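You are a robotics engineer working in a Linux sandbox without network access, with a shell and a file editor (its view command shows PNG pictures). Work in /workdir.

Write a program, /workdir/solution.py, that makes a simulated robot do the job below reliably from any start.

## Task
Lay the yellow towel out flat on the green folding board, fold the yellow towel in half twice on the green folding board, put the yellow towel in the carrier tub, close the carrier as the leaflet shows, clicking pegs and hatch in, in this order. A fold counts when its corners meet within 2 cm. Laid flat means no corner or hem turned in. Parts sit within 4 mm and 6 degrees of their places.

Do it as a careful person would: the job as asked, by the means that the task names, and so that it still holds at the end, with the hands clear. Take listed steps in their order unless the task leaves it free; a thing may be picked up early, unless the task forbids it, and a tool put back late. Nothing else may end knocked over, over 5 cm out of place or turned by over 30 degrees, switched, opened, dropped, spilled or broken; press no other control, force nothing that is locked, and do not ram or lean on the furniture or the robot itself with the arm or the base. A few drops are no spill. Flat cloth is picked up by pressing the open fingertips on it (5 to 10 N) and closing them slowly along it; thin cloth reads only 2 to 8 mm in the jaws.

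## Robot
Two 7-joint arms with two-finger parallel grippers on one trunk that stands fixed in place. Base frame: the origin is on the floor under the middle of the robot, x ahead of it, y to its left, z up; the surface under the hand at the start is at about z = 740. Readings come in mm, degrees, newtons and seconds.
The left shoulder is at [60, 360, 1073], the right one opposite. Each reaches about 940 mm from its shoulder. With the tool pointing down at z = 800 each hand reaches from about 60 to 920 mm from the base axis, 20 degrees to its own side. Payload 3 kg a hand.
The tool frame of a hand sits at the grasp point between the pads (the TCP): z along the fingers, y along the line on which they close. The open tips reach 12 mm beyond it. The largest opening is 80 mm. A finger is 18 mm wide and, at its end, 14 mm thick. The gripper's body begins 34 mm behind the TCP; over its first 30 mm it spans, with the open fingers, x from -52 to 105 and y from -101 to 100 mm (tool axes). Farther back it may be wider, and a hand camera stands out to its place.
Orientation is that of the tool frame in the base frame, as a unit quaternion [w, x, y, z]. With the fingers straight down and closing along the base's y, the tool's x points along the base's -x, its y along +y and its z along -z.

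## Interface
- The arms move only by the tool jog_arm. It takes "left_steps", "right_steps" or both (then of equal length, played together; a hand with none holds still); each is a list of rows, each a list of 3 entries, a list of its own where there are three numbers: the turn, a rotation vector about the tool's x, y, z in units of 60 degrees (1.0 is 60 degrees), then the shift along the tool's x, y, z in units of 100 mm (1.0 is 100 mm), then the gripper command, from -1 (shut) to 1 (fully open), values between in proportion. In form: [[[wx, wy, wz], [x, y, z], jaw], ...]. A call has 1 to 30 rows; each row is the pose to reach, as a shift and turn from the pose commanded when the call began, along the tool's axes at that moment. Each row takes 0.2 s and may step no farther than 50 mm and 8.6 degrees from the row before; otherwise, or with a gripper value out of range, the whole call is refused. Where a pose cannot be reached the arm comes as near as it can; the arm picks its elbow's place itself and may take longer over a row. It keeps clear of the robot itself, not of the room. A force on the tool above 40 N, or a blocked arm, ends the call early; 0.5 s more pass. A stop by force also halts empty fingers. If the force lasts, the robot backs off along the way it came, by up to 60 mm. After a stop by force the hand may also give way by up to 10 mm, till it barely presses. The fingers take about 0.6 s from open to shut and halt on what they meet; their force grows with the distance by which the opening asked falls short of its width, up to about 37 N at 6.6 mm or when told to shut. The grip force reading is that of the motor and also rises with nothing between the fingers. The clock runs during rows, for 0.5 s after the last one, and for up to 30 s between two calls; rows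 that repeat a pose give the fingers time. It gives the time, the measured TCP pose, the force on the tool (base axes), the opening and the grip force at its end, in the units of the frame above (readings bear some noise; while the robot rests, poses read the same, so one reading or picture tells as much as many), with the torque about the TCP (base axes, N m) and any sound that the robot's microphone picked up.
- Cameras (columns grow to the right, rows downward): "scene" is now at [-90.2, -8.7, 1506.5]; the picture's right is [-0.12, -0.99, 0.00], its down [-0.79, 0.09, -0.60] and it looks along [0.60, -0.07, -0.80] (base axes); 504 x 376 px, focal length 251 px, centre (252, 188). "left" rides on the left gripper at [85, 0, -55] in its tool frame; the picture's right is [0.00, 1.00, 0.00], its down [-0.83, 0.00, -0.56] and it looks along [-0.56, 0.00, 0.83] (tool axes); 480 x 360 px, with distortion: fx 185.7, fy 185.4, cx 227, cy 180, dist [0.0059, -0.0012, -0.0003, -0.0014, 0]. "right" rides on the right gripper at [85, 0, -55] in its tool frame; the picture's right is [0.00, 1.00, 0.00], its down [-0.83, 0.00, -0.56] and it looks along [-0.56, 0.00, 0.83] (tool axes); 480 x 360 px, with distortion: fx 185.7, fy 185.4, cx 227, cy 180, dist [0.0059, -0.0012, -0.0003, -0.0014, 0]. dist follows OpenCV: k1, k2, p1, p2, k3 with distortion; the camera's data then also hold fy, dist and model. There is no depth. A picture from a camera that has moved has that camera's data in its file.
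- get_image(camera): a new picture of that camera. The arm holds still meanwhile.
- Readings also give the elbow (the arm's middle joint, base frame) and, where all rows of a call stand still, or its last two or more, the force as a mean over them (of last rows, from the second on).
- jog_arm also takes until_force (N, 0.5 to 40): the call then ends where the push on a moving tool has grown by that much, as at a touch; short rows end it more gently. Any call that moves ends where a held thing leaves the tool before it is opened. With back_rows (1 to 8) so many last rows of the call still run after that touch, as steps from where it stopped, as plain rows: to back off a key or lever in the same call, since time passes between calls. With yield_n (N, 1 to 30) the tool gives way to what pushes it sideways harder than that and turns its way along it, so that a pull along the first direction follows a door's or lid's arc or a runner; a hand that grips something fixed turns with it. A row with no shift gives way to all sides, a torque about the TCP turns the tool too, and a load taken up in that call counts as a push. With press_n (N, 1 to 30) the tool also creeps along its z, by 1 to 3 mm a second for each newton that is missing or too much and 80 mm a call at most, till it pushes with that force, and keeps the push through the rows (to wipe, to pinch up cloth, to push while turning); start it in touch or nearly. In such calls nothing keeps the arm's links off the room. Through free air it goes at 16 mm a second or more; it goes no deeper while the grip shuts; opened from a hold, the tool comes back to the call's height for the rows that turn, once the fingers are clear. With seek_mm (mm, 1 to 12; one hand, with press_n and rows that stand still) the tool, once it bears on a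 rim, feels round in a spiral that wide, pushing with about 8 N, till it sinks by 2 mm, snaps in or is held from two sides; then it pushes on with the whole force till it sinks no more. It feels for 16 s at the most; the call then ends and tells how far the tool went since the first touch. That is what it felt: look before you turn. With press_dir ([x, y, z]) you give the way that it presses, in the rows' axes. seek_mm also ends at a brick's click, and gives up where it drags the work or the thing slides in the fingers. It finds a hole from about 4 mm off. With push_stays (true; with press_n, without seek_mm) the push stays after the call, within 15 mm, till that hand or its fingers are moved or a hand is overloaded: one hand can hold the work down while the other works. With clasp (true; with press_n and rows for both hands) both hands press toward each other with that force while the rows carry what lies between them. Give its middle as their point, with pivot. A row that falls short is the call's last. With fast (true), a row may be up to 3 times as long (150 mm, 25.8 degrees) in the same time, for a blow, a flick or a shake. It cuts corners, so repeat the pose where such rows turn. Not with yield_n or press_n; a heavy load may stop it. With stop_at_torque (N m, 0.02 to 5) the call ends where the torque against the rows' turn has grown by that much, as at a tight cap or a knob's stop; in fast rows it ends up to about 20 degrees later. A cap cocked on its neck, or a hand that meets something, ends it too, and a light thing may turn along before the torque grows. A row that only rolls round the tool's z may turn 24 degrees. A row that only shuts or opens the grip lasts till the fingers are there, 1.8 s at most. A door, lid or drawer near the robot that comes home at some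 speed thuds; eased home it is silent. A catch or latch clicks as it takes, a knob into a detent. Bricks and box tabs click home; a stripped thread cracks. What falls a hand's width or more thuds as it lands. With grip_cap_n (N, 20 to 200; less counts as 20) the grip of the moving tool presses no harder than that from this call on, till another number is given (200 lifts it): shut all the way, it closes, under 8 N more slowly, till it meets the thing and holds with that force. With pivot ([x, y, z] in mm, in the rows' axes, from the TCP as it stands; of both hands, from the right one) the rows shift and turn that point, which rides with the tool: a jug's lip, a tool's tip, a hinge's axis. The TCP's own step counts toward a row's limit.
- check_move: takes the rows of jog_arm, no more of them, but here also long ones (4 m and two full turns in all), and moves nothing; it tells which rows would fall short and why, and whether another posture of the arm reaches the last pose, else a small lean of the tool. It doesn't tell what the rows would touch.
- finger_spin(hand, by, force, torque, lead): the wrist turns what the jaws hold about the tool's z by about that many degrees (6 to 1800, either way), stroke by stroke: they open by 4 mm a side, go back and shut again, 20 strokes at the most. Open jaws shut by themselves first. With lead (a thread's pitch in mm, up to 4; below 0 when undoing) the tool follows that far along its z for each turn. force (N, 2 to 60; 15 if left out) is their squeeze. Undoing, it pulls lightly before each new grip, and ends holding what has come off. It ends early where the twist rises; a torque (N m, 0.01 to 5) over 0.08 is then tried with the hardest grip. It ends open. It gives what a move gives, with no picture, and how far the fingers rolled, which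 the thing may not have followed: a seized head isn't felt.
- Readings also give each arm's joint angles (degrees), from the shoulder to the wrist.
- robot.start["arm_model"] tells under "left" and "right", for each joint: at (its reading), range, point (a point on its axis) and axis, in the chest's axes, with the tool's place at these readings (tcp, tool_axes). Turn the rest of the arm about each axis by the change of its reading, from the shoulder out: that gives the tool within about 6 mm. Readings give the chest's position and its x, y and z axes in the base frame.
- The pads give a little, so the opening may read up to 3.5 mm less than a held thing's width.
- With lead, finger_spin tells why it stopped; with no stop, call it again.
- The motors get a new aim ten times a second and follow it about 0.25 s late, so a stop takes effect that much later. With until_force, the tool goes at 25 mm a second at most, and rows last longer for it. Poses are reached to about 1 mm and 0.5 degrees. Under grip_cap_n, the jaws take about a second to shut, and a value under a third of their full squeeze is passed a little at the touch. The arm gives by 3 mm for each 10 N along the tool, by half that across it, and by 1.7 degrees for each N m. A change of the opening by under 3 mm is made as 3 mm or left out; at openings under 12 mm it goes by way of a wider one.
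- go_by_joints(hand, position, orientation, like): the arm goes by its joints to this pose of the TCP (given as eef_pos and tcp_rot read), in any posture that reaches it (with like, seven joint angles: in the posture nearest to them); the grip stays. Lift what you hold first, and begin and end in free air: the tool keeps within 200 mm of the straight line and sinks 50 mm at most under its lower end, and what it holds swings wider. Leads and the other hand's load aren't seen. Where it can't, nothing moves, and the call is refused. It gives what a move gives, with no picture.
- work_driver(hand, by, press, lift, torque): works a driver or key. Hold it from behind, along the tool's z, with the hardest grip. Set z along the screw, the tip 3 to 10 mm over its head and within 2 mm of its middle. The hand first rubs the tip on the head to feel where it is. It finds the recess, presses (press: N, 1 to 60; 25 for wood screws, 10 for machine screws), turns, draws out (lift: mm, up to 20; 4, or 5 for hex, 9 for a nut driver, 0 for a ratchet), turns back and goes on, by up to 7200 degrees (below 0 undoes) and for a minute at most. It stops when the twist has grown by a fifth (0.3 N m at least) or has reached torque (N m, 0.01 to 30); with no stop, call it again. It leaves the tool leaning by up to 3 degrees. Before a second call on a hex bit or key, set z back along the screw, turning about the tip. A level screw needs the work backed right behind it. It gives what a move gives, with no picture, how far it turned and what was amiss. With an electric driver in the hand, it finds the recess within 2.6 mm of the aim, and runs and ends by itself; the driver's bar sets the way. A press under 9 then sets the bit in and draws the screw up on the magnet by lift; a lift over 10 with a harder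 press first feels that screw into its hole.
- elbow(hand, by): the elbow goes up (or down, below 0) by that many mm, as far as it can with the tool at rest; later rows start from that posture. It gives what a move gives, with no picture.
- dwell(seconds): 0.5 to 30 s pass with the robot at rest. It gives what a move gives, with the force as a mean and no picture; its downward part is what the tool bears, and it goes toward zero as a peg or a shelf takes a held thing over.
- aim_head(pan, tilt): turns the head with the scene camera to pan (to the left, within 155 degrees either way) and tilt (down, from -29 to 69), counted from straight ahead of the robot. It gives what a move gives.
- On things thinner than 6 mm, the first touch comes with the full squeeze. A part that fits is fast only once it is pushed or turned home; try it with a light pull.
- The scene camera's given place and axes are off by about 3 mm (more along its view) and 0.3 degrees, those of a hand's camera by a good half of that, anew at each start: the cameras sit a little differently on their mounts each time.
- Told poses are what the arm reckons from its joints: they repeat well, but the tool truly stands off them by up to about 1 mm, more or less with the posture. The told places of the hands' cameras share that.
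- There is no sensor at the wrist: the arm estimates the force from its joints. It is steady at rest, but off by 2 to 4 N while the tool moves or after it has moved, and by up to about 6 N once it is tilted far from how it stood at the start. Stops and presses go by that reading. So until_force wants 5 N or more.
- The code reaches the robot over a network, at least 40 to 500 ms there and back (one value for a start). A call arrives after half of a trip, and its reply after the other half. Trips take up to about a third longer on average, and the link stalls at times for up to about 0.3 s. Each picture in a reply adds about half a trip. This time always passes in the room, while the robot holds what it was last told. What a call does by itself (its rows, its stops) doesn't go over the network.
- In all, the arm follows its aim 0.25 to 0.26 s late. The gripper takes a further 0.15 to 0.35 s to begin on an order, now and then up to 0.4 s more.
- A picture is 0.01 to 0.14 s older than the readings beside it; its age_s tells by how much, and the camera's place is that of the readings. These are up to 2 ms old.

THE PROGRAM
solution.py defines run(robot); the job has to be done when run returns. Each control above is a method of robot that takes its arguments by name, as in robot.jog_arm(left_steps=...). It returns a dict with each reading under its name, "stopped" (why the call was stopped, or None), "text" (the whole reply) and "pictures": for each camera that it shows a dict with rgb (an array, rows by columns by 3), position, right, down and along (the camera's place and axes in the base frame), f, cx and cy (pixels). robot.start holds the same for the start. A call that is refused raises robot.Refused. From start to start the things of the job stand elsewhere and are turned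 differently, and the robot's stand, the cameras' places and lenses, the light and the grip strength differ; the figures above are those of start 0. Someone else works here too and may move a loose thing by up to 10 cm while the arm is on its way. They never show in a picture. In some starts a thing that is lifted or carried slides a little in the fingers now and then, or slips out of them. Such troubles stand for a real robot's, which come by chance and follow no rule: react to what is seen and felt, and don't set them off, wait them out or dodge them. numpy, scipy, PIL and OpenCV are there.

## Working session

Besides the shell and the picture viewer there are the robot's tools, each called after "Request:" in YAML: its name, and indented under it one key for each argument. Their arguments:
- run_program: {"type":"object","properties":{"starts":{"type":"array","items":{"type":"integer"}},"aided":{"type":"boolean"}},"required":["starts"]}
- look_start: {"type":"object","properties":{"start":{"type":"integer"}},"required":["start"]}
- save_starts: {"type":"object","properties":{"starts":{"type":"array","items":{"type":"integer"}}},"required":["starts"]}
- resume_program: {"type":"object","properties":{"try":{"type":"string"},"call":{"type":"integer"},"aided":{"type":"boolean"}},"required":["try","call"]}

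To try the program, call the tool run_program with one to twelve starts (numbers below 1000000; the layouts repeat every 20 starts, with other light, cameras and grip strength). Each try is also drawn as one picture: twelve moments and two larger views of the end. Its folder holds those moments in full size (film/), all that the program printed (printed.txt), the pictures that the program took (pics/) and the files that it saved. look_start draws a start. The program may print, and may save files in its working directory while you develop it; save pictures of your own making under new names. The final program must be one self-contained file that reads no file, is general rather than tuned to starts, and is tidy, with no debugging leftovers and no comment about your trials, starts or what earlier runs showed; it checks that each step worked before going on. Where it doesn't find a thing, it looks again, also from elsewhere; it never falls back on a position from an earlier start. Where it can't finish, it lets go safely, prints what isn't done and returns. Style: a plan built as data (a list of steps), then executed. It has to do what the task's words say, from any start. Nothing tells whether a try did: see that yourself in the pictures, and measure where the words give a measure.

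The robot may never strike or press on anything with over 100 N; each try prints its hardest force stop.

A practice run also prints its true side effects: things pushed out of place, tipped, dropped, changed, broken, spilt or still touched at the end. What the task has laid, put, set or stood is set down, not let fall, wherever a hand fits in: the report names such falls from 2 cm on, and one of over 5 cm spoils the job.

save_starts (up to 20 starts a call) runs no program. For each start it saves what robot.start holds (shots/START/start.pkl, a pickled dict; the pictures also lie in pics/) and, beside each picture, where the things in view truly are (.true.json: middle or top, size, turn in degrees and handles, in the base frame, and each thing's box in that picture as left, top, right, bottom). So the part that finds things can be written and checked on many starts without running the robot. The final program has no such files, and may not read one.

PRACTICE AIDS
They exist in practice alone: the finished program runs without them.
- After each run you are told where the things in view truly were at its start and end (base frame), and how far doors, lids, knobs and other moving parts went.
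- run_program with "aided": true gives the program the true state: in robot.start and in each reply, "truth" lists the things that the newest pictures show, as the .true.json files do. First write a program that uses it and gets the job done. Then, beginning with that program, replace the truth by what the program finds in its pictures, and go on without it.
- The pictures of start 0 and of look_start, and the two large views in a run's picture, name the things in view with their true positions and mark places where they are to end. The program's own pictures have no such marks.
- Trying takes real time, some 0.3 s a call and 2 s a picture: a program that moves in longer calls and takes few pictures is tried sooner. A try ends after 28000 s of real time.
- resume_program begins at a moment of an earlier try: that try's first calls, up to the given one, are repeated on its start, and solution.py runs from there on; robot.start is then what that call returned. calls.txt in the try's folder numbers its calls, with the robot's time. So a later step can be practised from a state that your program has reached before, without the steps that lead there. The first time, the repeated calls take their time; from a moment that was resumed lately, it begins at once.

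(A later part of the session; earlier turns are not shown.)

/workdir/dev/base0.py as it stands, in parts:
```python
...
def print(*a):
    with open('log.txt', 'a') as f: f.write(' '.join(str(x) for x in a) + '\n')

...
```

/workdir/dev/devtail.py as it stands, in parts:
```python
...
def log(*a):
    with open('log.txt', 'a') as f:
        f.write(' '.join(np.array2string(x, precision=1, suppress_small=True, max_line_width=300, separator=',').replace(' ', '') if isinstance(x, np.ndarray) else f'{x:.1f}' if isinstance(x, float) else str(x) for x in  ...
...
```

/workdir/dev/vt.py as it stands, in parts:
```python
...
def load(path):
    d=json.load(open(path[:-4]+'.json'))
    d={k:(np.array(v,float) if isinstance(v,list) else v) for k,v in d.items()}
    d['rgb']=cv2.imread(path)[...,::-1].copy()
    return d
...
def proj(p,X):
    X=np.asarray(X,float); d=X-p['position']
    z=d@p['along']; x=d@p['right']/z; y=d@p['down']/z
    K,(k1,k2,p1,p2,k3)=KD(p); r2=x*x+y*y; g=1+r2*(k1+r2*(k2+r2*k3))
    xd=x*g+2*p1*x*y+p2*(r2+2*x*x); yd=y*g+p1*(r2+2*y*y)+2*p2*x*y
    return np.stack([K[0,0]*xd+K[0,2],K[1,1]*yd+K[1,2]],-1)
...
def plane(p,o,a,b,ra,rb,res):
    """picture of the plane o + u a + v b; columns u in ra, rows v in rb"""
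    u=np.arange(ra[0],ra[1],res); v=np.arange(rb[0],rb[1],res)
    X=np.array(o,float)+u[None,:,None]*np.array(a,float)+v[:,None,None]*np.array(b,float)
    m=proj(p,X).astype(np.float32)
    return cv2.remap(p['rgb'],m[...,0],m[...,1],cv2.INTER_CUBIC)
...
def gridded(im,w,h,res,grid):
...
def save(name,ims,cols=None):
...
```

View /workdir/v/a.png

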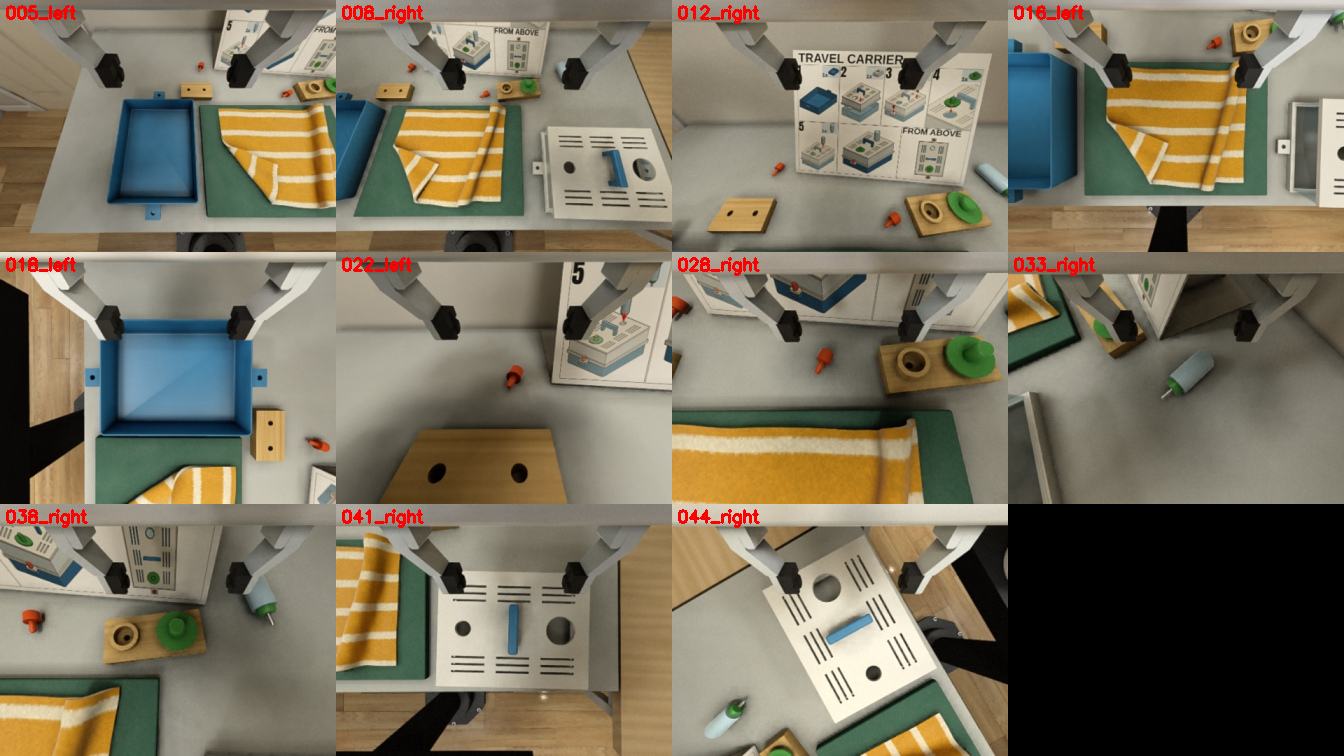

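Request:
run_program:
  starts: [23,44,65,86,107,132,153,175,198,219]
  aided: true

```text
start 23: the program ran to its end; ended at 52 s after 36 calls; force stops 0; side effects: none; picture: runs/013_start23/film.png
truly, at the start (base frame, mm): yellow towel middle [494.0, -95.0, 764.0], its own corners [[630.0, -228.0, 758.0], [615.0, 76.0, 759.0], [454.0, -63.0, 764.0], [372.0, -229.0, 759.0]], 77% lying open; green folding board top [470.0, -97.0, 756.0], turned 89.0 degrees; carrier tub top [498.0, 228.0, 744.0], turned -90.0 degrees; carrier cover middle [474.0, -508.0, 795.0], turned -167.0 degrees; drinking bottle middle [687.0, -255.0, 790.0], turned -97.0 degrees; cover peg middle [694.0, 270.0, 750.0], turned 6.0 degrees; cover peg middle [772.0, 200.0, 750.0], turned 0.0 degrees; feeding hatch middle [679.0, -325.0, 776.0], turned 83.0 degrees; green folding board middle [470.0, -97.0, 748.0], turned -91.0 degrees; peg block middle [685.0, 113.0, 751.0], turned -90.0 degrees; carrier tub middle [498.0, 228.0, 771.0], turned -90.0 degrees; bottle block middle [683.0, -293.0, 757.0], turned -97.0 degrees; leaflet middle [847.0, -102.0, 873.0], turned -87.0 degrees
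truly, at the end (base frame, mm): yellow towel middle [494.0, -95.0, 764.0], its own corners [[630.0, -228.0, 758.0], [615.0, 76.0, 759.0], [454.0, -63.0, 764.0], [372.0, -229.0, 759.0]], 77% lying open; green folding board top [470.0, -97.0, 756.0], turned 89.0 degrees; carrier tub top [498.0, 228.0, 744.0], turned -90.0 degrees; carrier cover middle [474.0, -508.0, 795.0], turned -167.0 degrees; drinking bottle middle [687.0, -255.0, 790.0], turned -97.0 degrees; cover peg middle [694.0, 270.0, 750.0], turned 6.0 degrees; cover peg middle [772.0, 200.0, 750.0], turned 0.0 degrees; feeding hatch middle [679.0, -325.0, 776.0], turned 83.0 degrees; bottle block middle [683.0, -293.0, 757.0], turned -97.0 degrees

start 44: the program ran to its end; ended at 54 s after 36 calls; force stops 0; side effects: none; picture: runs/013_start44/film.png
truly, at the start (base frame, mm): yellow towel middle [529.0, -53.0, 764.0], its own corners [[666.0, -185.0, 759.0], [649.0, 119.0, 759.0], [489.0, -21.0, 764.0], [408.0, -188.0, 759.0]], 78% lying open; green folding board top [525.0, -53.0, 756.0], turned 92.0 degrees; carrier tub top [548.0, 278.0, 744.0], turned -90.0 degrees; carrier cover middle [505.0, -449.0, 795.0], turned 102.0 degrees; drinking bottle middle [767.0, -143.0, 757.0], turned 58.0 degrees; cover peg middle [756.0, 49.0, 750.0], turned 151.0 degrees; cover peg middle [740.0, -12.0, 750.0], turned -149.0 degrees; feeding hatch middle [751.0, -320.0, 776.0], turned 94.0 degrees; carrier tub middle [548.0, 278.0, 771.0], turned -90.0 degrees; bottle block middle [748.0, -287.0, 757.0], turned -86.0 degrees; green folding board middle [525.0, -53.0, 748.0], turned -88.0 degrees; peg block middle [735.0, 163.0, 751.0], turned -90.0 degrees; leaflet middle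 [913.0, -80.0, 873.0], turned -92.0 degrees
truly, at the end (base frame, mm): yellow towel middle [529.0, -53.0, 764.0], its own corners [[666.0, -185.0, 759.0], [649.0, 119.0, 759.0], [489.0, -21.0, 764.0], [408.0, -188.0, 759.0]], 78% lying open; green folding board top [525.0, -53.0, 756.0], turned 92.0 degrees; carrier tub top [548.0, 278.0, 744.0], turned -90.0 degrees; carrier cover middle [505.0, -449.0, 795.0], turned 102.0 degrees; drinking bottle middle [767.0, -143.0, 757.0], turned 58.0 degrees; cover peg middle [756.0, 49.0, 750.0], turned 151.0 degrees; cover peg middle [740.0, -12.0, 750.0], turned -149.0 degrees; feeding hatch middle [751.0, -320.0, 776.0], turned 94.0 degrees; bottle block middle [748.0, -287.0, 757.0], turned -86.0 degrees

start 65: the program ran to its end; ended at 59 s after 35 calls; force stops 0; side effects: none; picture: runs/013_start65/film.png
truly, at the start (base frame, mm): yellow towel middle [594.0, 105.0, 764.0], its own corners [[730.0, -28.0, 759.0], [715.0, 276.0, 759.0], [554.0, 137.0, 764.0], [472.0, -29.0, 759.0]], 77% lying open; green folding board top [588.0, 98.0, 756.0], turned 90.0 degrees; carrier tub top [598.0, 428.0, 744.0], turned -90.0 degrees; carrier cover middle [614.0, -295.0, 795.0], turned 4.0 degrees; drinking bottle middle [777.0, 82.0, 757.0], turned -166.0 degrees; cover peg middle [819.0, 424.0, 750.0], turned -57.0 degrees; cover peg middle [803.0, -2.0, 750.0], turned -20.0 degrees; feeding hatch middle [790.0, -156.0, 776.0], turned 92.0 degrees; carrier tub middle [598.0, 428.0, 771.0], turned -90.0 degrees; bottle block middle [789.0, -123.0, 757.0], turned -88.0 degrees; green folding board middle [588.0, 98.0, 748.0], turned -90.0 degrees; peg block middle [785.0, 313.0, 751.0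], turned -90.0 degrees; leaflet middle [965.0, 27.0, 873.0], turned -92.0 degrees
truly, at the end (base frame, mm): yellow towel middle [594.0, 105.0, 764.0], its own corners [[730.0, -28.0, 759.0], [715.0, 276.0, 759.0], [554.0, 137.0, 764.0], [472.0, -29.0, 759.0]], 77% lying open; green folding board top [588.0, 98.0, 756.0], turned 90.0 degrees; carrier tub top [598.0, 428.0, 744.0], turned -90.0 degrees; carrier cover middle [614.0, -295.0, 795.0], turned 4.0 degrees; drinking bottle middle [777.0, 82.0, 757.0], turned -166.0 degrees; cover peg middle [803.0, -2.0, 750.0], turned -20.0 degrees; feeding hatch middle [790.0, -156.0, 776.0], turned 92.0 degrees; bottle block middle [789.0, -123.0, 757.0], turned -88.0 degrees; carrier tub middle [598.0, 428.0, 771.0], turned -90.0 degrees; green folding board middle [588.0, 98.0, 748.0], turned -90.0 degrees

start 86: the program ran to its end; ended at 59 s after 36 calls; force stops 0; side effects: none; picture: runs/013_start86/film.png
truly, at the start (base frame, mm): yellow towel middle [537.0, -95.0, 764.0], its own corners [[665.0, -235.0, 759.0], [666.0, 70.0, 759.0], [498.0, -61.0, 764.0], [408.0, -223.0, 759.0]], 76% lying open; green folding board top [538.0, -102.0, 756.0], turned 90.0 degrees; carrier tub top [548.0, 228.0, 744.0], turned -90.0 degrees; carrier cover middle [553.0, -537.0, 795.0], turned -176.0 degrees; drinking bottle middle [743.0, 16.0, 757.0], turned 135.0 degrees; cover peg middle [774.0, 193.0, 750.0], turned 43.0 degrees; cover peg middle [741.0, -111.0, 750.0], turned -50.0 degrees; feeding hatch middle [751.0, -356.0, 776.0], turned 93.0 degrees; carrier tub middle [548.0, 228.0, 771.0], turned -90.0 degrees; green folding board middle [538.0, -102.0, 748.0], turned -90.0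 degrees; peg block middle [735.0, 113.0, 751.0], turned -90.0 degrees; bottle block middle [750.0, -323.0, 757.0], turned -87.0 degrees
truly, at the end (base frame, mm): yellow towel middle [537.0, -95.0, 764.0], its own corners [[665.0, -235.0, 759.0], [666.0, 70.0, 759.0], [498.0, -61.0, 764.0], [408.0, -223.0, 759.0]], 76% lying open; green folding board top [538.0, -102.0, 756.0], turned 90.0 degrees; carrier tub top [548.0, 228.0, 744.0], turned -90.0 degrees; carrier cover middle [553.0, -537.0, 795.0], turned -176.0 degrees; drinking bottle middle [743.0, 16.0, 757.0], turned 135.0 degrees; cover peg middle [774.0, 193.0, 750.0], turned 43.0 degrees; feeding hatch middle [751.0, -356.0, 776.0], turned 93.0 degrees; bottle block middle [750.0, -323.0, 757.0], turned -87.0 degrees

start 107: the program ran to its end; ended at 52 s after 35 calls; force stops 0; side effects: none; picture: runs/013_start107/film.png
truly, at the start (base frame, mm): yellow towel middle [544.0, 105.0, 764.0], its own corners [[680.0, -28.0, 759.0], [665.0, 276.0, 759.0], [504.0, 137.0, 764.0], [422.0, -29.0, 759.0]], 77% lying open; green folding board top [526.0, 98.0, 756.0], turned 89.0 degrees; carrier tub top [548.0, 428.0, 744.0], turned -90.0 degrees; carrier cover middle [616.0, -346.0, 795.0], turned -83.0 degrees; drinking bottle middle [783.0, 76.0, 757.0], turned -34.0 degrees; cover peg middle [781.0, 199.0, 750.0], turned -135.0 degrees; cover peg middle [772.0, 419.0, 750.0], turned 138.0 degrees; feeding hatch middle [764.0, -99.0, 776.0], turned 103.0 degrees; carrier tub middle [548.0, 428.0, 771.0], turned -90.0 degrees; bottle block middle [757.0, -67.0, 757.0], turned -77.0 degrees; green folding board middle [526.0, 98.0, 748.0], turned -91.0 degrees;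 peg block middle [735.0, 313.0, 751.0], turned -90.0 degrees
truly, at the end (base frame, mm): yellow towel middle [544.0, 105.0, 764.0], its own corners [[680.0, -28.0, 759.0], [665.0, 276.0, 759.0], [504.0, 137.0, 764.0], [422.0, -29.0, 759.0]], 77% lying open; green folding board top [526.0, 98.0, 756.0], turned 89.0 degrees; carrier tub top [548.0, 428.0, 744.0], turned -90.0 degrees; carrier cover middle [616.0, -346.0, 795.0], turned -83.0 degrees; drinking bottle middle [783.0, 76.0, 757.0], turned -34.0 degrees; cover peg middle [781.0, 199.0, 750.0], turned -135.0 degrees; feeding hatch middle [764.0, -99.0, 776.0], turned 103.0 degrees; bottle block middle [757.0, -67.0, 757.0], turned -77.0 degrees; carrier tub middle [548.0, 428.0, 771.0], turned -90.0 degrees

start 132: the program ran to its end; ended at 56 s after 35 calls; force stops 0; side effects: none; picture: runs/013_start132/film.png
truly, at the start (base frame, mm): yellow towel middle [594.0, 55.0, 764.0], its own corners [[730.0, -78.0, 759.0], [715.0, 227.0, 759.0], [554.0, 87.0, 764.0], [472.0, -79.0, 759.0]], 77% lying open; green folding board top [569.0, 47.0, 756.0], turned 90.0 degrees; carrier tub top [598.0, 378.0, 744.0], turned -90.0 degrees; carrier cover middle [594.0, -311.0, 795.0], turned -88.0 degrees; drinking bottle middle [766.0, 85.0, 757.0], turned -18.0 degrees; cover peg middle [833.0, 81.0, 750.0], turned 85.0 degrees; cover peg middle [849.0, 354.0, 750.0], turned 71.0 degrees; feeding hatch middle [807.0, -169.0, 776.0], turned 90.0 degrees; carrier tub middle [598.0, 378.0, 771.0], turned -90.0 degrees; peg block middle [785.0, 263.0, 751.0], turned -90.0 degrees; green folding board middle [569.0, 47.0, 748.0], turned -90.0 degrees; bottle block middle [807.0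, -136.0, 757.0], turned -90.0 degrees
truly, at the end (base frame, mm): yellow towel middle [594.0, 55.0, 764.0], its own corners [[730.0, -78.0, 759.0], [715.0, 227.0, 759.0], [554.0, 87.0, 764.0], [472.0, -79.0, 759.0]], 77% lying open; green folding board top [569.0, 47.0, 756.0], turned 90.0 degrees; carrier tub top [598.0, 378.0, 744.0], turned -90.0 degrees; carrier cover middle [594.0, -311.0, 795.0], turned -88.0 degrees; drinking bottle middle [766.0, 85.0, 757.0], turned -18.0 degrees; cover peg middle [833.0, 81.0, 750.0], turned 85.0 degrees; feeding hatch middle [807.0, -169.0, 776.0], turned 90.0 degrees; bottle block middle [807.0, -136.0, 757.0], turned -90.0 degrees; green folding board middle [569.0, 47.0, 748.0], turned -90.0 degrees; carrier tub middle [598.0, 378.0, 771.0], turned -90.0 degrees

start 153: the program ran to its end; ended at 53 s after 36 calls; force stops 0; side effects: none; picture: runs/013_start153/film.png
truly, at the start (base frame, mm): yellow towel middle [437.0, -14.0, 764.0], its own corners [[574.0, -146.0, 759.0], [557.0, 158.0, 759.0], [397.0, 18.0, 764.0], [316.0, -149.0, 759.0]], 78% lying open; green folding board top [433.0, 7.0, 756.0], turned 89.0 degrees; carrier tub top [448.0, 328.0, 744.0], turned -90.0 degrees; carrier cover middle [435.0, -385.0, 795.0], turned 175.0 degrees; drinking bottle middle [640.0, -365.0, 757.0], turned -96.0 degrees; cover peg middle [665.0, 61.0, 750.0], turned -74.0 degrees; cover peg middle [638.0, -62.0, 750.0], turned -62.0 degrees; feeding hatch middle [647.0, -241.0, 776.0], turned 94.0 degrees; bottle block middle [644.0, -208.0, 757.0], turned -86.0 degrees; peg block middle [635.0, 213.0, 751.0], turned -90.0 degrees; carrier tub middle [448.0, 328.0, 771.0],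 turned -90.0 degrees; leaflet middle [813.0, -38.0, 873.0], turned -86.0 degrees
truly, at the end (base frame, mm): yellow towel middle [437.0, -14.0, 764.0], its own corners [[574.0, -146.0, 759.0], [557.0, 158.0, 759.0], [397.0, 18.0, 764.0], [316.0, -149.0, 759.0]], 78% lying open; green folding board top [433.0, 7.0, 756.0], turned 89.0 degrees; carrier tub top [448.0, 328.0, 744.0], turned -90.0 degrees; carrier cover middle [435.0, -385.0, 795.0], turned 175.0 degrees; drinking bottle middle [640.0, -365.0, 757.0], turned -96.0 degrees; cover peg middle [665.0, 61.0, 750.0], turned -74.0 degrees; cover peg middle [638.0, -62.0, 750.0], turned -62.0 degrees; feeding hatch middle [647.0, -241.0, 776.0], turned 94.0 degrees; bottle block middle [644.0, -208.0, 757.0], turned -86.0 degrees; carrier tub middle [448.0, 328.0, 771.0], turned -90.0 degrees

start 175: the program ran to its end; ended at 51 s after 36 calls; force stops 0; side effects: none; picture: runs/013_start175/film.png
truly, at the start (base frame, mm): yellow towel middle [435.0, -76.0, 764.0], its own corners [[565.0, -215.0, 759.0], [562.0, 90.0, 759.0], [396.0, -42.0, 764.0], [307.0, -206.0, 759.0]], 76% lying open; green folding board top [438.0, -102.0, 756.0], turned 90.0 degrees; carrier tub top [448.0, 228.0, 744.0], turned -90.0 degrees; carrier cover middle [430.0, -466.0, 795.0], turned -90.0 degrees; drinking bottle middle [630.0, -101.0, 757.0], turned 175.0 degrees; cover peg middle [641.0, 229.0, 750.0], turned -73.0 degrees; cover peg middle [636.0, -13.0, 750.0], turned -28.0 degrees; feeding hatch middle [635.0, -350.0, 776.0], turned 90.0 degrees; bottle block middle [635.0, -317.0, 757.0], turned -90.0 degrees; carrier tub middle [448.0, 228.0, 771.0], turned -90.0 degrees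; peg block middle [635.0, 113.0, 751.0], turned -90.0 degrees; leaflet middle [799.0, -202.0, 873.0], turned -85.0 degrees; green folding board middle [438.0, -102.0, 748.0], turned -90.0 degrees
truly, at the end (base frame, mm): yellow towel middle [435.0, -76.0, 764.0], its own corners [[565.0, -215.0, 759.0], [562.0, 90.0, 759.0], [396.0, -42.0, 764.0], [307.0, -206.0, 759.0]], 76% lying open; green folding board top [438.0, -102.0, 756.0], turned 90.0 degrees; carrier tub top [448.0, 228.0, 744.0], turned -90.0 degrees; carrier cover middle [430.0, -466.0, 795.0], turned -90.0 degrees; drinking bottle middle [630.0, -101.0, 757.0], turned 175.0 degrees; cover peg middle [636.0, -13.0, 750.0], turned -28.0 degrees; feeding hatch middle [635.0, -350.0, 776.0], turned 90.0 degrees; bottle block middle [635.0, -317.0, 757.0], turned -90.0 degrees; green folding board middle [438.0, -102.0, 748.0], turned -90.0 degrees

start 198: the program ran to its end; ended at 53 s after 35 calls; force stops 0; side effects: none; picture: runs/013_start198/film.png
truly, at the start (base frame, mm): yellow towel middle [490.0, 47.0, 764.0], its own corners [[628.0, -84.0, 759.0], [608.0, 221.0, 759.0], [449.0, 79.0, 764.0], [371.0, -89.0, 759.0]], 77% lying open; green folding board top [478.0, 46.0, 756.0], turned 91.0 degrees; carrier tub top [498.0, 378.0, 744.0], turned -90.0 degrees; carrier cover middle [498.0, -287.0, 795.0], turned -90.0 degrees; drinking bottle middle [687.0, 53.0, 757.0], turned -3.0 degrees; cover peg middle [670.0, 173.0, 750.0], turned -178.0 degrees; cover peg middle [743.0, 284.0, 750.0], turned -67.0 degrees; feeding hatch middle [721.0, -207.0, 776.0], turned 56.0 degrees; bottle block middle [739.0, -180.0, 757.0], turned -124.0 degrees; carrier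 tub middle [498.0, 378.0, 771.0], turned -90.0 degrees; peg block middle [685.0, 263.0, 751.0], turned -90.0 degrees; green folding board middle [478.0, 46.0, 748.0], turned -89.0 degrees; leaflet middle [874.0, 134.0, 873.0], turned -89.0 degrees
truly, at the end (base frame, mm): yellow towel middle [490.0, 47.0, 764.0], its own corners [[628.0, -84.0, 759.0], [608.0, 221.0, 759.0], [449.0, 79.0, 764.0], [371.0, -89.0, 759.0]], 77% lying open; green folding board top [478.0, 46.0, 756.0], turned 91.0 degrees; carrier tub top [498.0, 378.0, 744.0], turned -90.0 degrees; carrier cover middle [498.0, -287.0, 795.0], turned -90.0 degrees; drinking bottle middle [687.0, 53.0, 757.0], turned -3.0 degrees; cover peg middle [670.0, 173.0, 750.0], turned -178.0 degrees; cover peg middle [743.0, 284.0, 750.0], turned -67.0 degrees; feeding hatch middle [721.0, -207.0, 776.0], turned 56.0 degrees; bottle block middle [739.0, -180.0, 757.0], turned -124.0 degrees; green folding board middle [478.0, 46.0, 748.0], turned -89.0 degrees; carrier tub middle [498.0, 378.0, 771.0], turned -90.0 degrees

start 219: the program ran to its end; ended at 56 s after 36 calls; force stops 0; side effects: none; picture: runs/013_start219/film.png
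truly, at the start (base frame, mm): yellow towel middle [544.0, -45.0, 764.0], its own corners [[680.0, -178.0, 759.0], [665.0, 126.0, 759.0], [504.0, -13.0, 764.0], [422.0, -179.0, 759.0]], 77% lying open; green folding board top [529.0, -61.0, 756.0], turned 90.0 degrees; carrier tub top [548.0, 278.0, 744.0], turned -90.0 degrees; carrier cover middle [536.0, -394.0, 795.0], turned -92.0 degrees; drinking bottle middle [792.0, -394.0, 757.0], turned -50.0 degrees; cover peg middle [743.0, 63.0, 750.0], turned 177.0 degrees; cover peg middle [721.0, -102.0, 750.0], turned -34.0 degrees; feeding hatch middle [735.0, -300.0, 776.0], turned 90.0 degrees; bottle block middle [735.0, -267.0, 757.0], turned -90.0 degrees; carrier tub middle [548.0, 278.0, 771.0], turned -90.0 degrees; peg block middle [735.0, 163.0, 751.0], turned -90.0 degrees; green folding board middle [529.0, -61.0, 748.0], turned -90.0 degrees; leaflet middle [906.0, -53.0, 873.0], turned -96.0 degrees
truly, at the end (base frame, mm): yellow towel middle [544.0, -45.0, 764.0], its own corners [[680.0, -178.0, 759.0], [665.0, 126.0, 759.0], [504.0, -13.0, 764.0], [422.0, -179.0, 759.0]], 77% lying open; green folding board top [529.0, -61.0, 756.0], turned 90.0 degrees; carrier tub top [548.0, 278.0, 744.0], turned -90.0 degrees; carrier cover middle [536.0, -394.0, 795.0], turned -92.0 degrees; drinking bottle middle [792.0, -394.0, 757.0], turned -50.0 degrees; cover peg middle [743.0, 63.0, 750.0], turned 177.0 degrees; cover peg middle [721.0, -102.0, 750.0], turned -34.0 degrees; feeding hatch middle [735.0, -300.0, 776.0], turned 90.0 degrees; bottle block middle [735.0, -267.0, 757.0], turned -90.0 degrees; green folding board middle [529.0, -61.0, 748.0], turned -90.0 degrees
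```

```bash
cd /workdir/dev
cat > ds.py <<'E'
import glob, pickle, cv2, numpy as np
KINDS='scene survL survR leaflet towel tub peg1 peg2 bottle hatch cover1 cover2'.split()
def shot(f):
    d=pickle.load(open(f,'rb')); d['pic']['rgb']=cv2.imdecode(d['pic']['rgb'],1); return d
def dataset():
    for r in sorted(glob.glob('/workdir/runs/01[23]_start*')):
        yield int(r.split('start')[1]), dict(zip(KINDS,[shot(f) for f in sorted(glob.glob(r+'/shot*.pkl'))]))
def truth(D,name):
    out=[]
    for d in D.values():
        for x in d['truth'] or []:
            if x['name']==name and 'centre' in x and all(np.hypot(*np.subtract(x['centre'],y['centre'])[:2])>5 for y in out): out.append(x)
    return out
E
cat > t2.py <<'E'
from ds import *; from vt import save
ims=[]
for n,D in dataset():
    a=D['scene']['pic']['rgb'][50:270,60:440]; ims.append(a)
save('a',ims,4)
E
python3 t2.py
```

```text
(no output)
```

View /workdir/v/a.png

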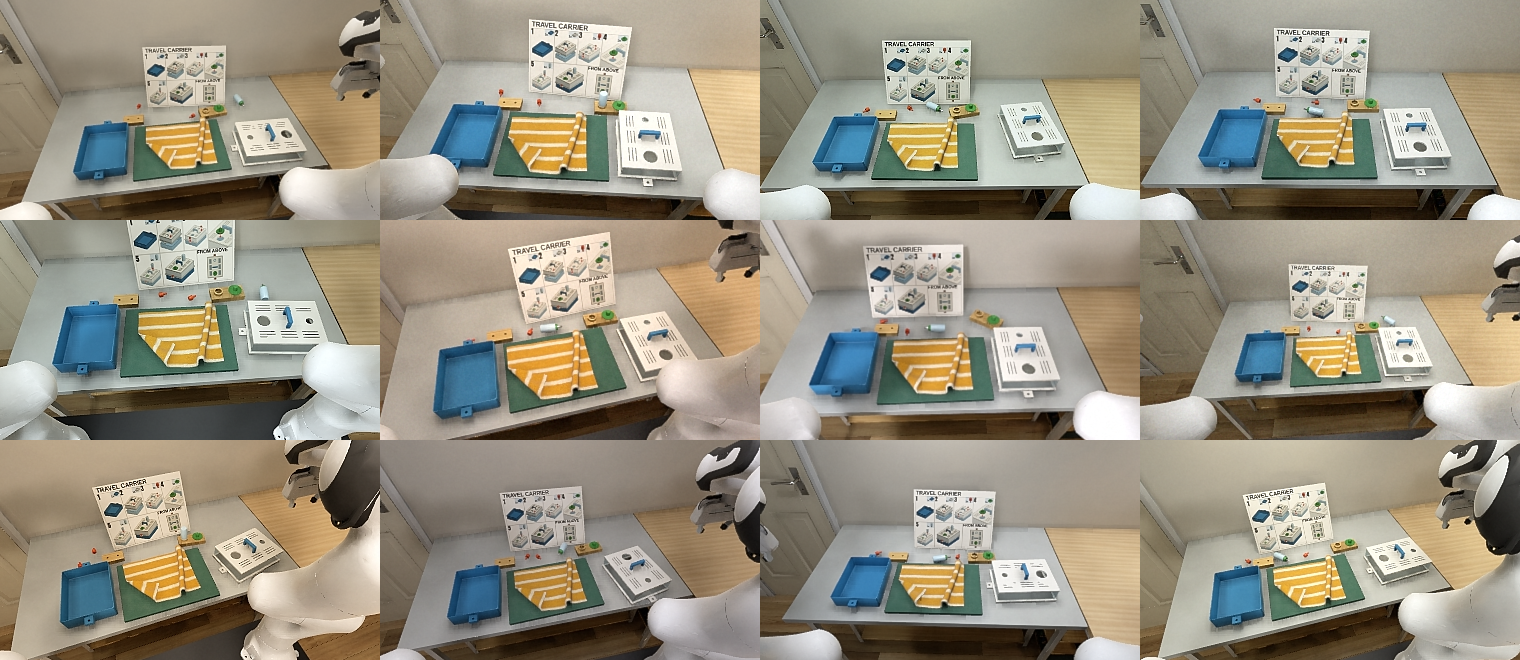

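```bash
cd /workdir/dev; cat > t2.py <<'E'
from ds import *; from vt import *
np.set_printoptions(precision=2,suppress=True,linewidth=200)
def gains(p):
    g=np.stack(np.meshgrid(np.arange(300,860,8.),np.arange(-560,560,8.),[740.]),-1).reshape(-1,3)
    uv=proj(p,g); ok=(uv[:,0]>0)&(uv[:,1]>0)&(uv[:,0]<p['rgb'].shape[1]-1)&(uv[:,1]<p['rgb'].shape[0]-1)&((g-p['position'])@p['along']>50)
    c=p['rgb'][uv[ok,1].astype(int),uv[ok,0].astype(int)].astype(float)+4
    c=c[(c.min(1)>60)&(c.max(1)<252)]
    l=np.log(c/c[:,1:2]); m=np.zeros(3)
    for r in (.45,.25,.12,.07,.05): m=np.median(l[np.linalg.norm(l-m,axis=1)<r],0)
    return m
S={}
for n,D in dataset():
    D={k:dict(v,pic={a:(np.array(b,float) if isinstance(b,list) else b) for a,b in v['pic'].items()}) for k,v in D.items()}
    G={'scene':gains(D['scene']['pic']),'left':gains(D['survL']['pic']),'right':gains(D['survR']['pic'])}
    print(n,*[(c[0],[gains(d['pic'])[[0,2]].round(2).tolist() for k,d in D.items() if d['cam']==c and k in ('scene','survL','survR','tub','peg1','hatch','towel')]) for c in G]) if n in (21,132,44,86) else 0
    def add(name,k,X):
        p=D[k]['pic']; u,v=proj(p,np.array(X,float)); 
        c=p['rgb'][int(v)-1:int(v)+2,int(u)-1:int(u)+2].reshape(-1,3).mean(0)+4
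        l=np.log(c/c[1])-G[D[k]['cam']]; S.setdefault(name+'/'+k[:4],[]).append([l[0],l[2],c.mean()])
    for k in ('peg1','peg2'):
        P=truth(D,'cover peg'); t=min(P,key=lambda t:np.linalg.norm(proj(D[k]['pic'],t['centre'])-[227,180]))
        a=np.radians(t['yaw']); ax=np.array([np.sin(a),-np.cos(a),0]); ax=np.array([np.cos(a),np.sin(a),0])
        add('peg',k,t['centre'])
    for k in ('scene','bottle'): add('bottle',k,np.add(truth(D,'drinking bottle')[0]['centre'],[0,0,10]))
    for k in ('scene','hatch'): add('hatch',k,np.add(truth(D,'feeding hatch')[0]['centre'],[0,16,0]))
    for k in ('scene','cover1'): add('handle',k,np.add(truth(D,'carrier cover')[0]['centre'],[0,0,55])); 
    for t in truth(D,'carrier tub'):
      for k in ('scene','tub'): add('tub',k,np.add(t['centre'],[0,0,-27])); add('tubwall',k,np.add(t['centre'],[124,0,10]))
    for t in truth(D,'green folding board'):
      for k in ('scene','towel'): add('board',k,np.add(t['centre'],[-120,170,8]))
    for t in truth(D,'peg block'):
      for k in ('scene','survL'): add('wood',k,np.add(t['centre'],[0,0,11]))
for k,v in S.items(): v=np.array(v); print(k,len(v),'min',v.min(0),'med',np.median(v,0),'max',v.max(0))
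E
python3 t2.py
```

```text
21 ('s', [[0.02, -0.08]]) ('l', [[0.02, -0.09], [0.03, -0.1], [0.02, -0.09], [0.03, -0.1]]) ('r', [[0.03, -0.12], [0.03, -0.11]])
132 ('s', [[-0.03, -0.03]]) ('l', [[-0.02, -0.03], [-0.01, -0.03], [-0.02, -0.03], [-0.01, -0.05]]) ('r', [[-0.01, -0.04], [-0.02, -0.03]])
44 ('s', [[0.02, -0.02]]) ('l', [[0.06, -0.07], [0.07, -0.07], [0.06, -0.07], [0.07, -0.08]]) ('r', [[0.03, -0.05], [0.02, -0.04]])
86 ('s', [[0.0, -0.07]]) ('l', [[0.01, -0.08], [0.01, -0.07], [0.01, -0.08], [0.02, -0.09]]) ('r', [[0.01, -0.08], [0.01, -0.08]])
peg/peg1 12 min [ 0.76 -1.07 40.67] med [ 1.01 -0.75 72.78] max [  1.26  -0.37 121.19]
peg/peg2 12 min [-0.01 -1.1  41.89] med [ 0.94 -0.61 76.43] max [  1.23   0.01 126.81]
bottle/scen 12 min [ -0.12   0.03 187.33] med [ -0.08   0.06 219.11] max [ -0.05   0.08 253.44]
bottle/bott 12 min [ -0.14   0.   102.41] med [ -0.12   0.08 167.39] max [ -0.08   0.1  211.19]
hatch/scen 12 min [-0.63 -0.73 79.33] med [-0.52 -0.66 99.78] max [ -0.21  -0.32 124.33]
hatch/hatc 12 min [-0.76 -0.85 46.59] med [-0.69 -0.74 62.81] max [ -0.5   -0.49 107.41]
handle/scen 12 min [ -0.44   0.07 136.07] med [ -0.27   0.19 158.39] max [ -0.07   0.27 201.56]
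handle/cove 12 min [-0.62  0.28 81.59] med [ -0.52   0.3  109.06] max [ -0.47   0.32 145.04]
tub/scen 12 min [ -0.74   0.31 103.11] med [ -0.69   0.33 127.96] max [ -0.66   0.34 136.89]
tubwall/scen 12 min [-1.    0.37 72.44] med [-0.92  0.42 87.13] max [ -0.82   0.45 123.96]
tub/tub 12 min [ -0.53   0.27 117.37] med [ -0.47   0.28 136.85] max [ -0.43   0.3  157.63]
tubwall/tub 12 min [-1.03  0.4  66.85] med [-0.97  0.43 80.35] max [-0.89  0.47 97.52]
board/scen 12 min [-0.4  -0.15 80.3 ] med [-0.38 -0.13 91.61] max [ -0.36  -0.11 105.56]
board/towe 12 min [-0.44 -0.17 54.52] med [-0.39 -0.13 80.2 ] max [-0.37 -0.11 99.52]
wood/scen 12 min [  0.15  -0.43 131.37] med [  0.18  -0.39 173.22] max [  0.2   -0.34 187.04]
wood/surv 12 min [  0.15  -0.46 116.74] med [  0.2   -0.4  151.67] max [  0.22  -0.36 181.74]
```

```bash
cd /workdir/dev; cat > t2.py <<'E'
from ds import *; from vt import *
ims=[]; DS=dict(dataset())
for D in DS.values():
    for d in D.values(): d['pic']={a:(np.array(b,float) if isinstance(b,list) else b) for a,b in d['pic'].items()}
def al(p,t,z,w,h,res,g):
    a=np.radians(t['yaw']); u=np.array([np.cos(a),np.sin(a),0]); v=np.array([u[1],-u[0],0])
    return gridded(plane(p,[*t['centre'][:2],z],u,v,(-w,w),(-h,h),res).copy(),w,h,res,g)
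for n,k in ((132,'peg1'),(132,'peg2'),(153,'peg1'),(44,'peg1')):
    D=DS[n]; t=min(truth(D,'cover peg'),key=lambda t:np.linalg.norm(proj(D[k]['pic'],t['centre'])-[227,180]))
    ims.append(al(D[k]['pic'],t,750,30,20,0.16,5)); print(t['yaw'],D[k]['pic']['position']-t['centre'])
save('a',ims,4); a=cv2.imread('/workdir/v/a.png')[...,::-1]; ims=[]
for n in (21,153):
    D=DS[n]; t=truth(D,'drinking bottle')[0]; ims.append(al(D['bottle']['pic'],t,757,60,25,0.16,5)); print(t['yaw'],D['bottle']['pic']['position']-t['centre'])
save('a',ims,2); b=cv2.imread('/workdir/v/a.png')[...,::-1]
D=DS[175]; t=truth(D,'leaflet')[0]; print(t); y=np.radians(t['yaw']+90); ex=np.array([np.cos(y),np.sin(y),0]); ey=np.array([-ex[1],ex[0],0])
up=ex*np.sin(np.radians(27))+np.array([0,0,np.cos(np.radians(27))])
c=gridded(plane(D['leaflet']['pic'],np.array([*t['centre'][:2],740])-ex*96.5+up*150,-ey,-up,(-250,250),(-180,180),0.7).copy(),250,180,0.7,25)
p=load('/workdir/runs/002_start0/pics/052_right.png'); e=gridded(plane(p,[657,-285,776],[0,-1,0],[0,0,-1],(-40,90),(-35,40),0.17).copy(),40,35,0.17,5); print(p['position'])
M=np.zeros((250+313+520,1500,3),np.uint8); M[:a.shape[0],:1500]=a[:,:1500]; M[250:250+b.shape[0],:1500]=b[:,:1500]; M[565:565+c.shape[0],:c.shape[1]]=c; M[565:565+e.shape[0],730:730+e.shape[1]]=e
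save('a',M)
E
python3 t2.py
```

```text
85.0 [ 43.6 -24.3 162.2]
71.0 [-9.580e+01  1.000e-01  1.406e+02]
-74.0 [-48.7   1.8 163.1]
151.0 [-23.8 -43.8 163.5]
103.0 [-27.6 -48.1 181.1]
-96.0 [-56.3  -0.6 181.7]
{'name': 'leaflet', 'centre': [799.0, -202.0, 873.0], 'size': [420.0, 193.0, 265.0], 'yaw': -85.0, 'tilt': 0, 'foot_top_z': [740.0, 1005.0]}
[ 504.1 -253.8  855.2]
```

View /workdir/v/a.png

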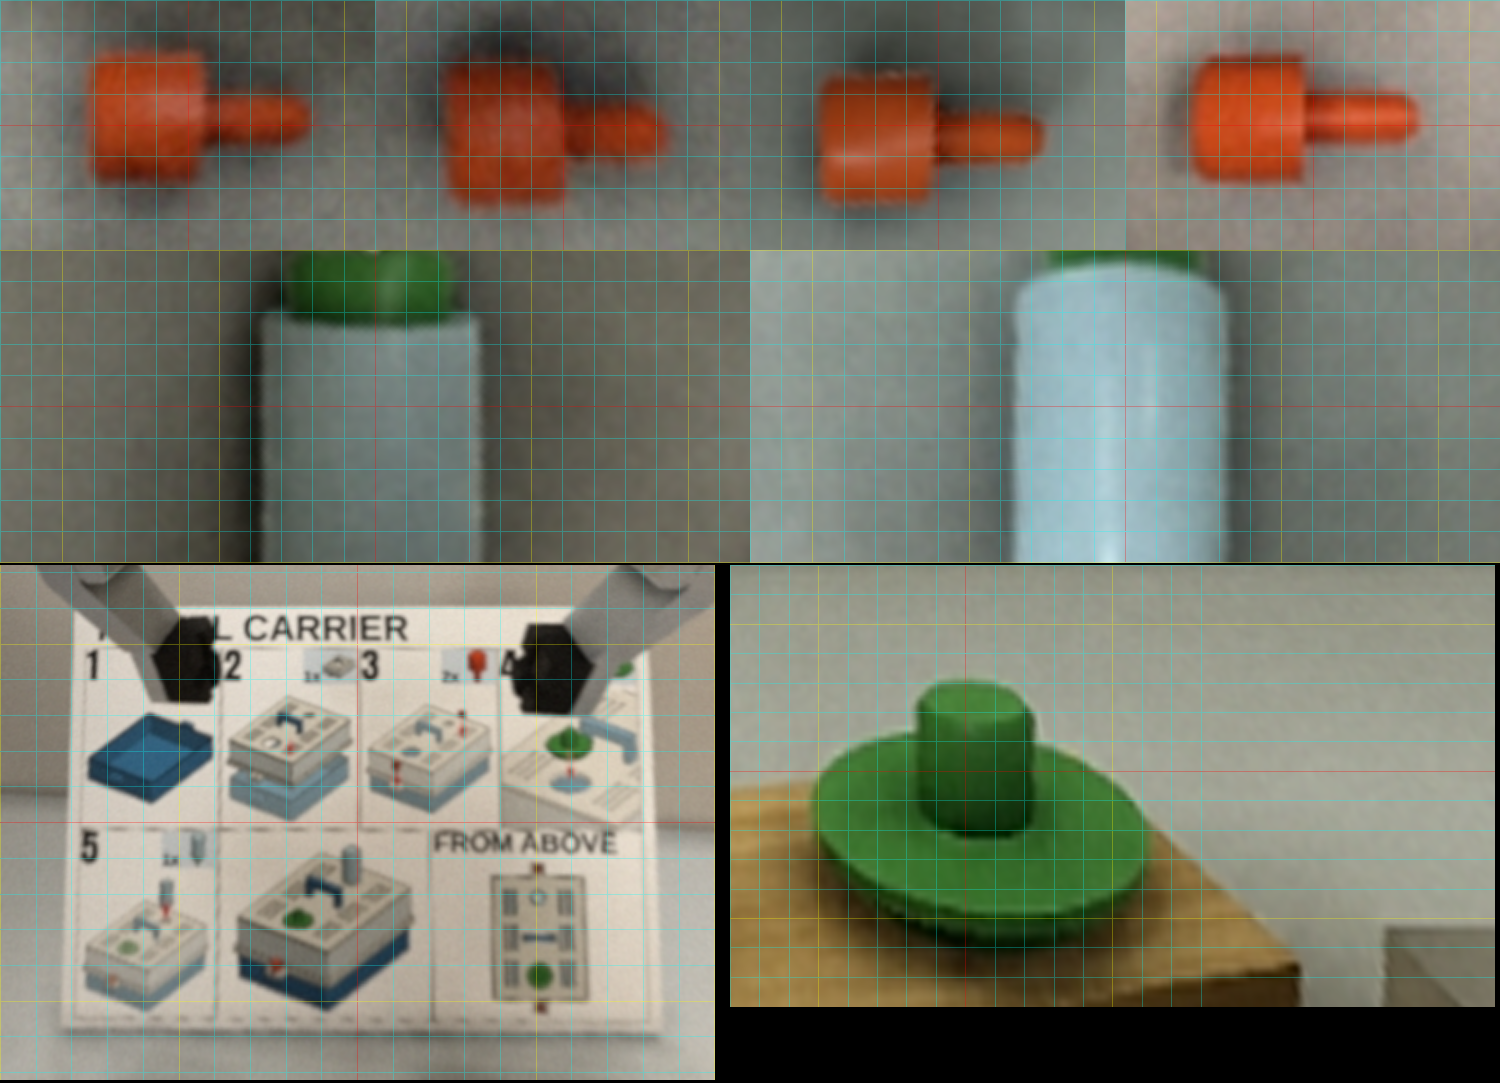

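```bash
cd /workdir/dev; cat > t2.py <<'E'
from ds import *; from vt import *
ims=[]; DS=dict(dataset())
for D in DS.values():
    for d in D.values(): d['pic']={a:(np.array(b,float) if isinstance(b,list) else b) for a,b in d['pic'].items()}
def al(p,t,z,w,h,res,g):
    a=np.radians(t['yaw']+90); u=np.array([np.cos(a),np.sin(a),0]); v=np.array([u[1],-u[0],0])
    return gridded(plane(p,[*t['centre'][:2],z],u,v,(-w,w),(-h,h),res).copy(),w,h,res,g)
for n in (21,175,198):
    D=DS[n]; t=truth(D,'drinking bottle')[0]; ims.append(al(D['bottle']['pic'],t,757,55,25,0.22,5)); print(t['yaw'],D['bottle']['pic']['position']-t['centre'])
for n in (21,132,153):
    D=DS[n]; t=truth(D,'yellow towel')[0]; ims.append(top(D['towel']['pic'],t['centre'],760,225,170,0.9,0))
save('a',ims[:3],3); a=cv2.imread('/workdir/v/a.png')[...,::-1]; save('a',ims[3:],3); b=cv2.imread('/workdir/v/a.png')[...,::-1]
save('a',np.vstack([a[:,:1500],b[:,:1500]]))
E
python3 t2.py
```

```text
103.0 [-27.6 -48.1 181.1]
175.0 [-56.5   0.2 182.6]
-3.0 [-5.530e+01  1.000e-01  1.821e+02]
```

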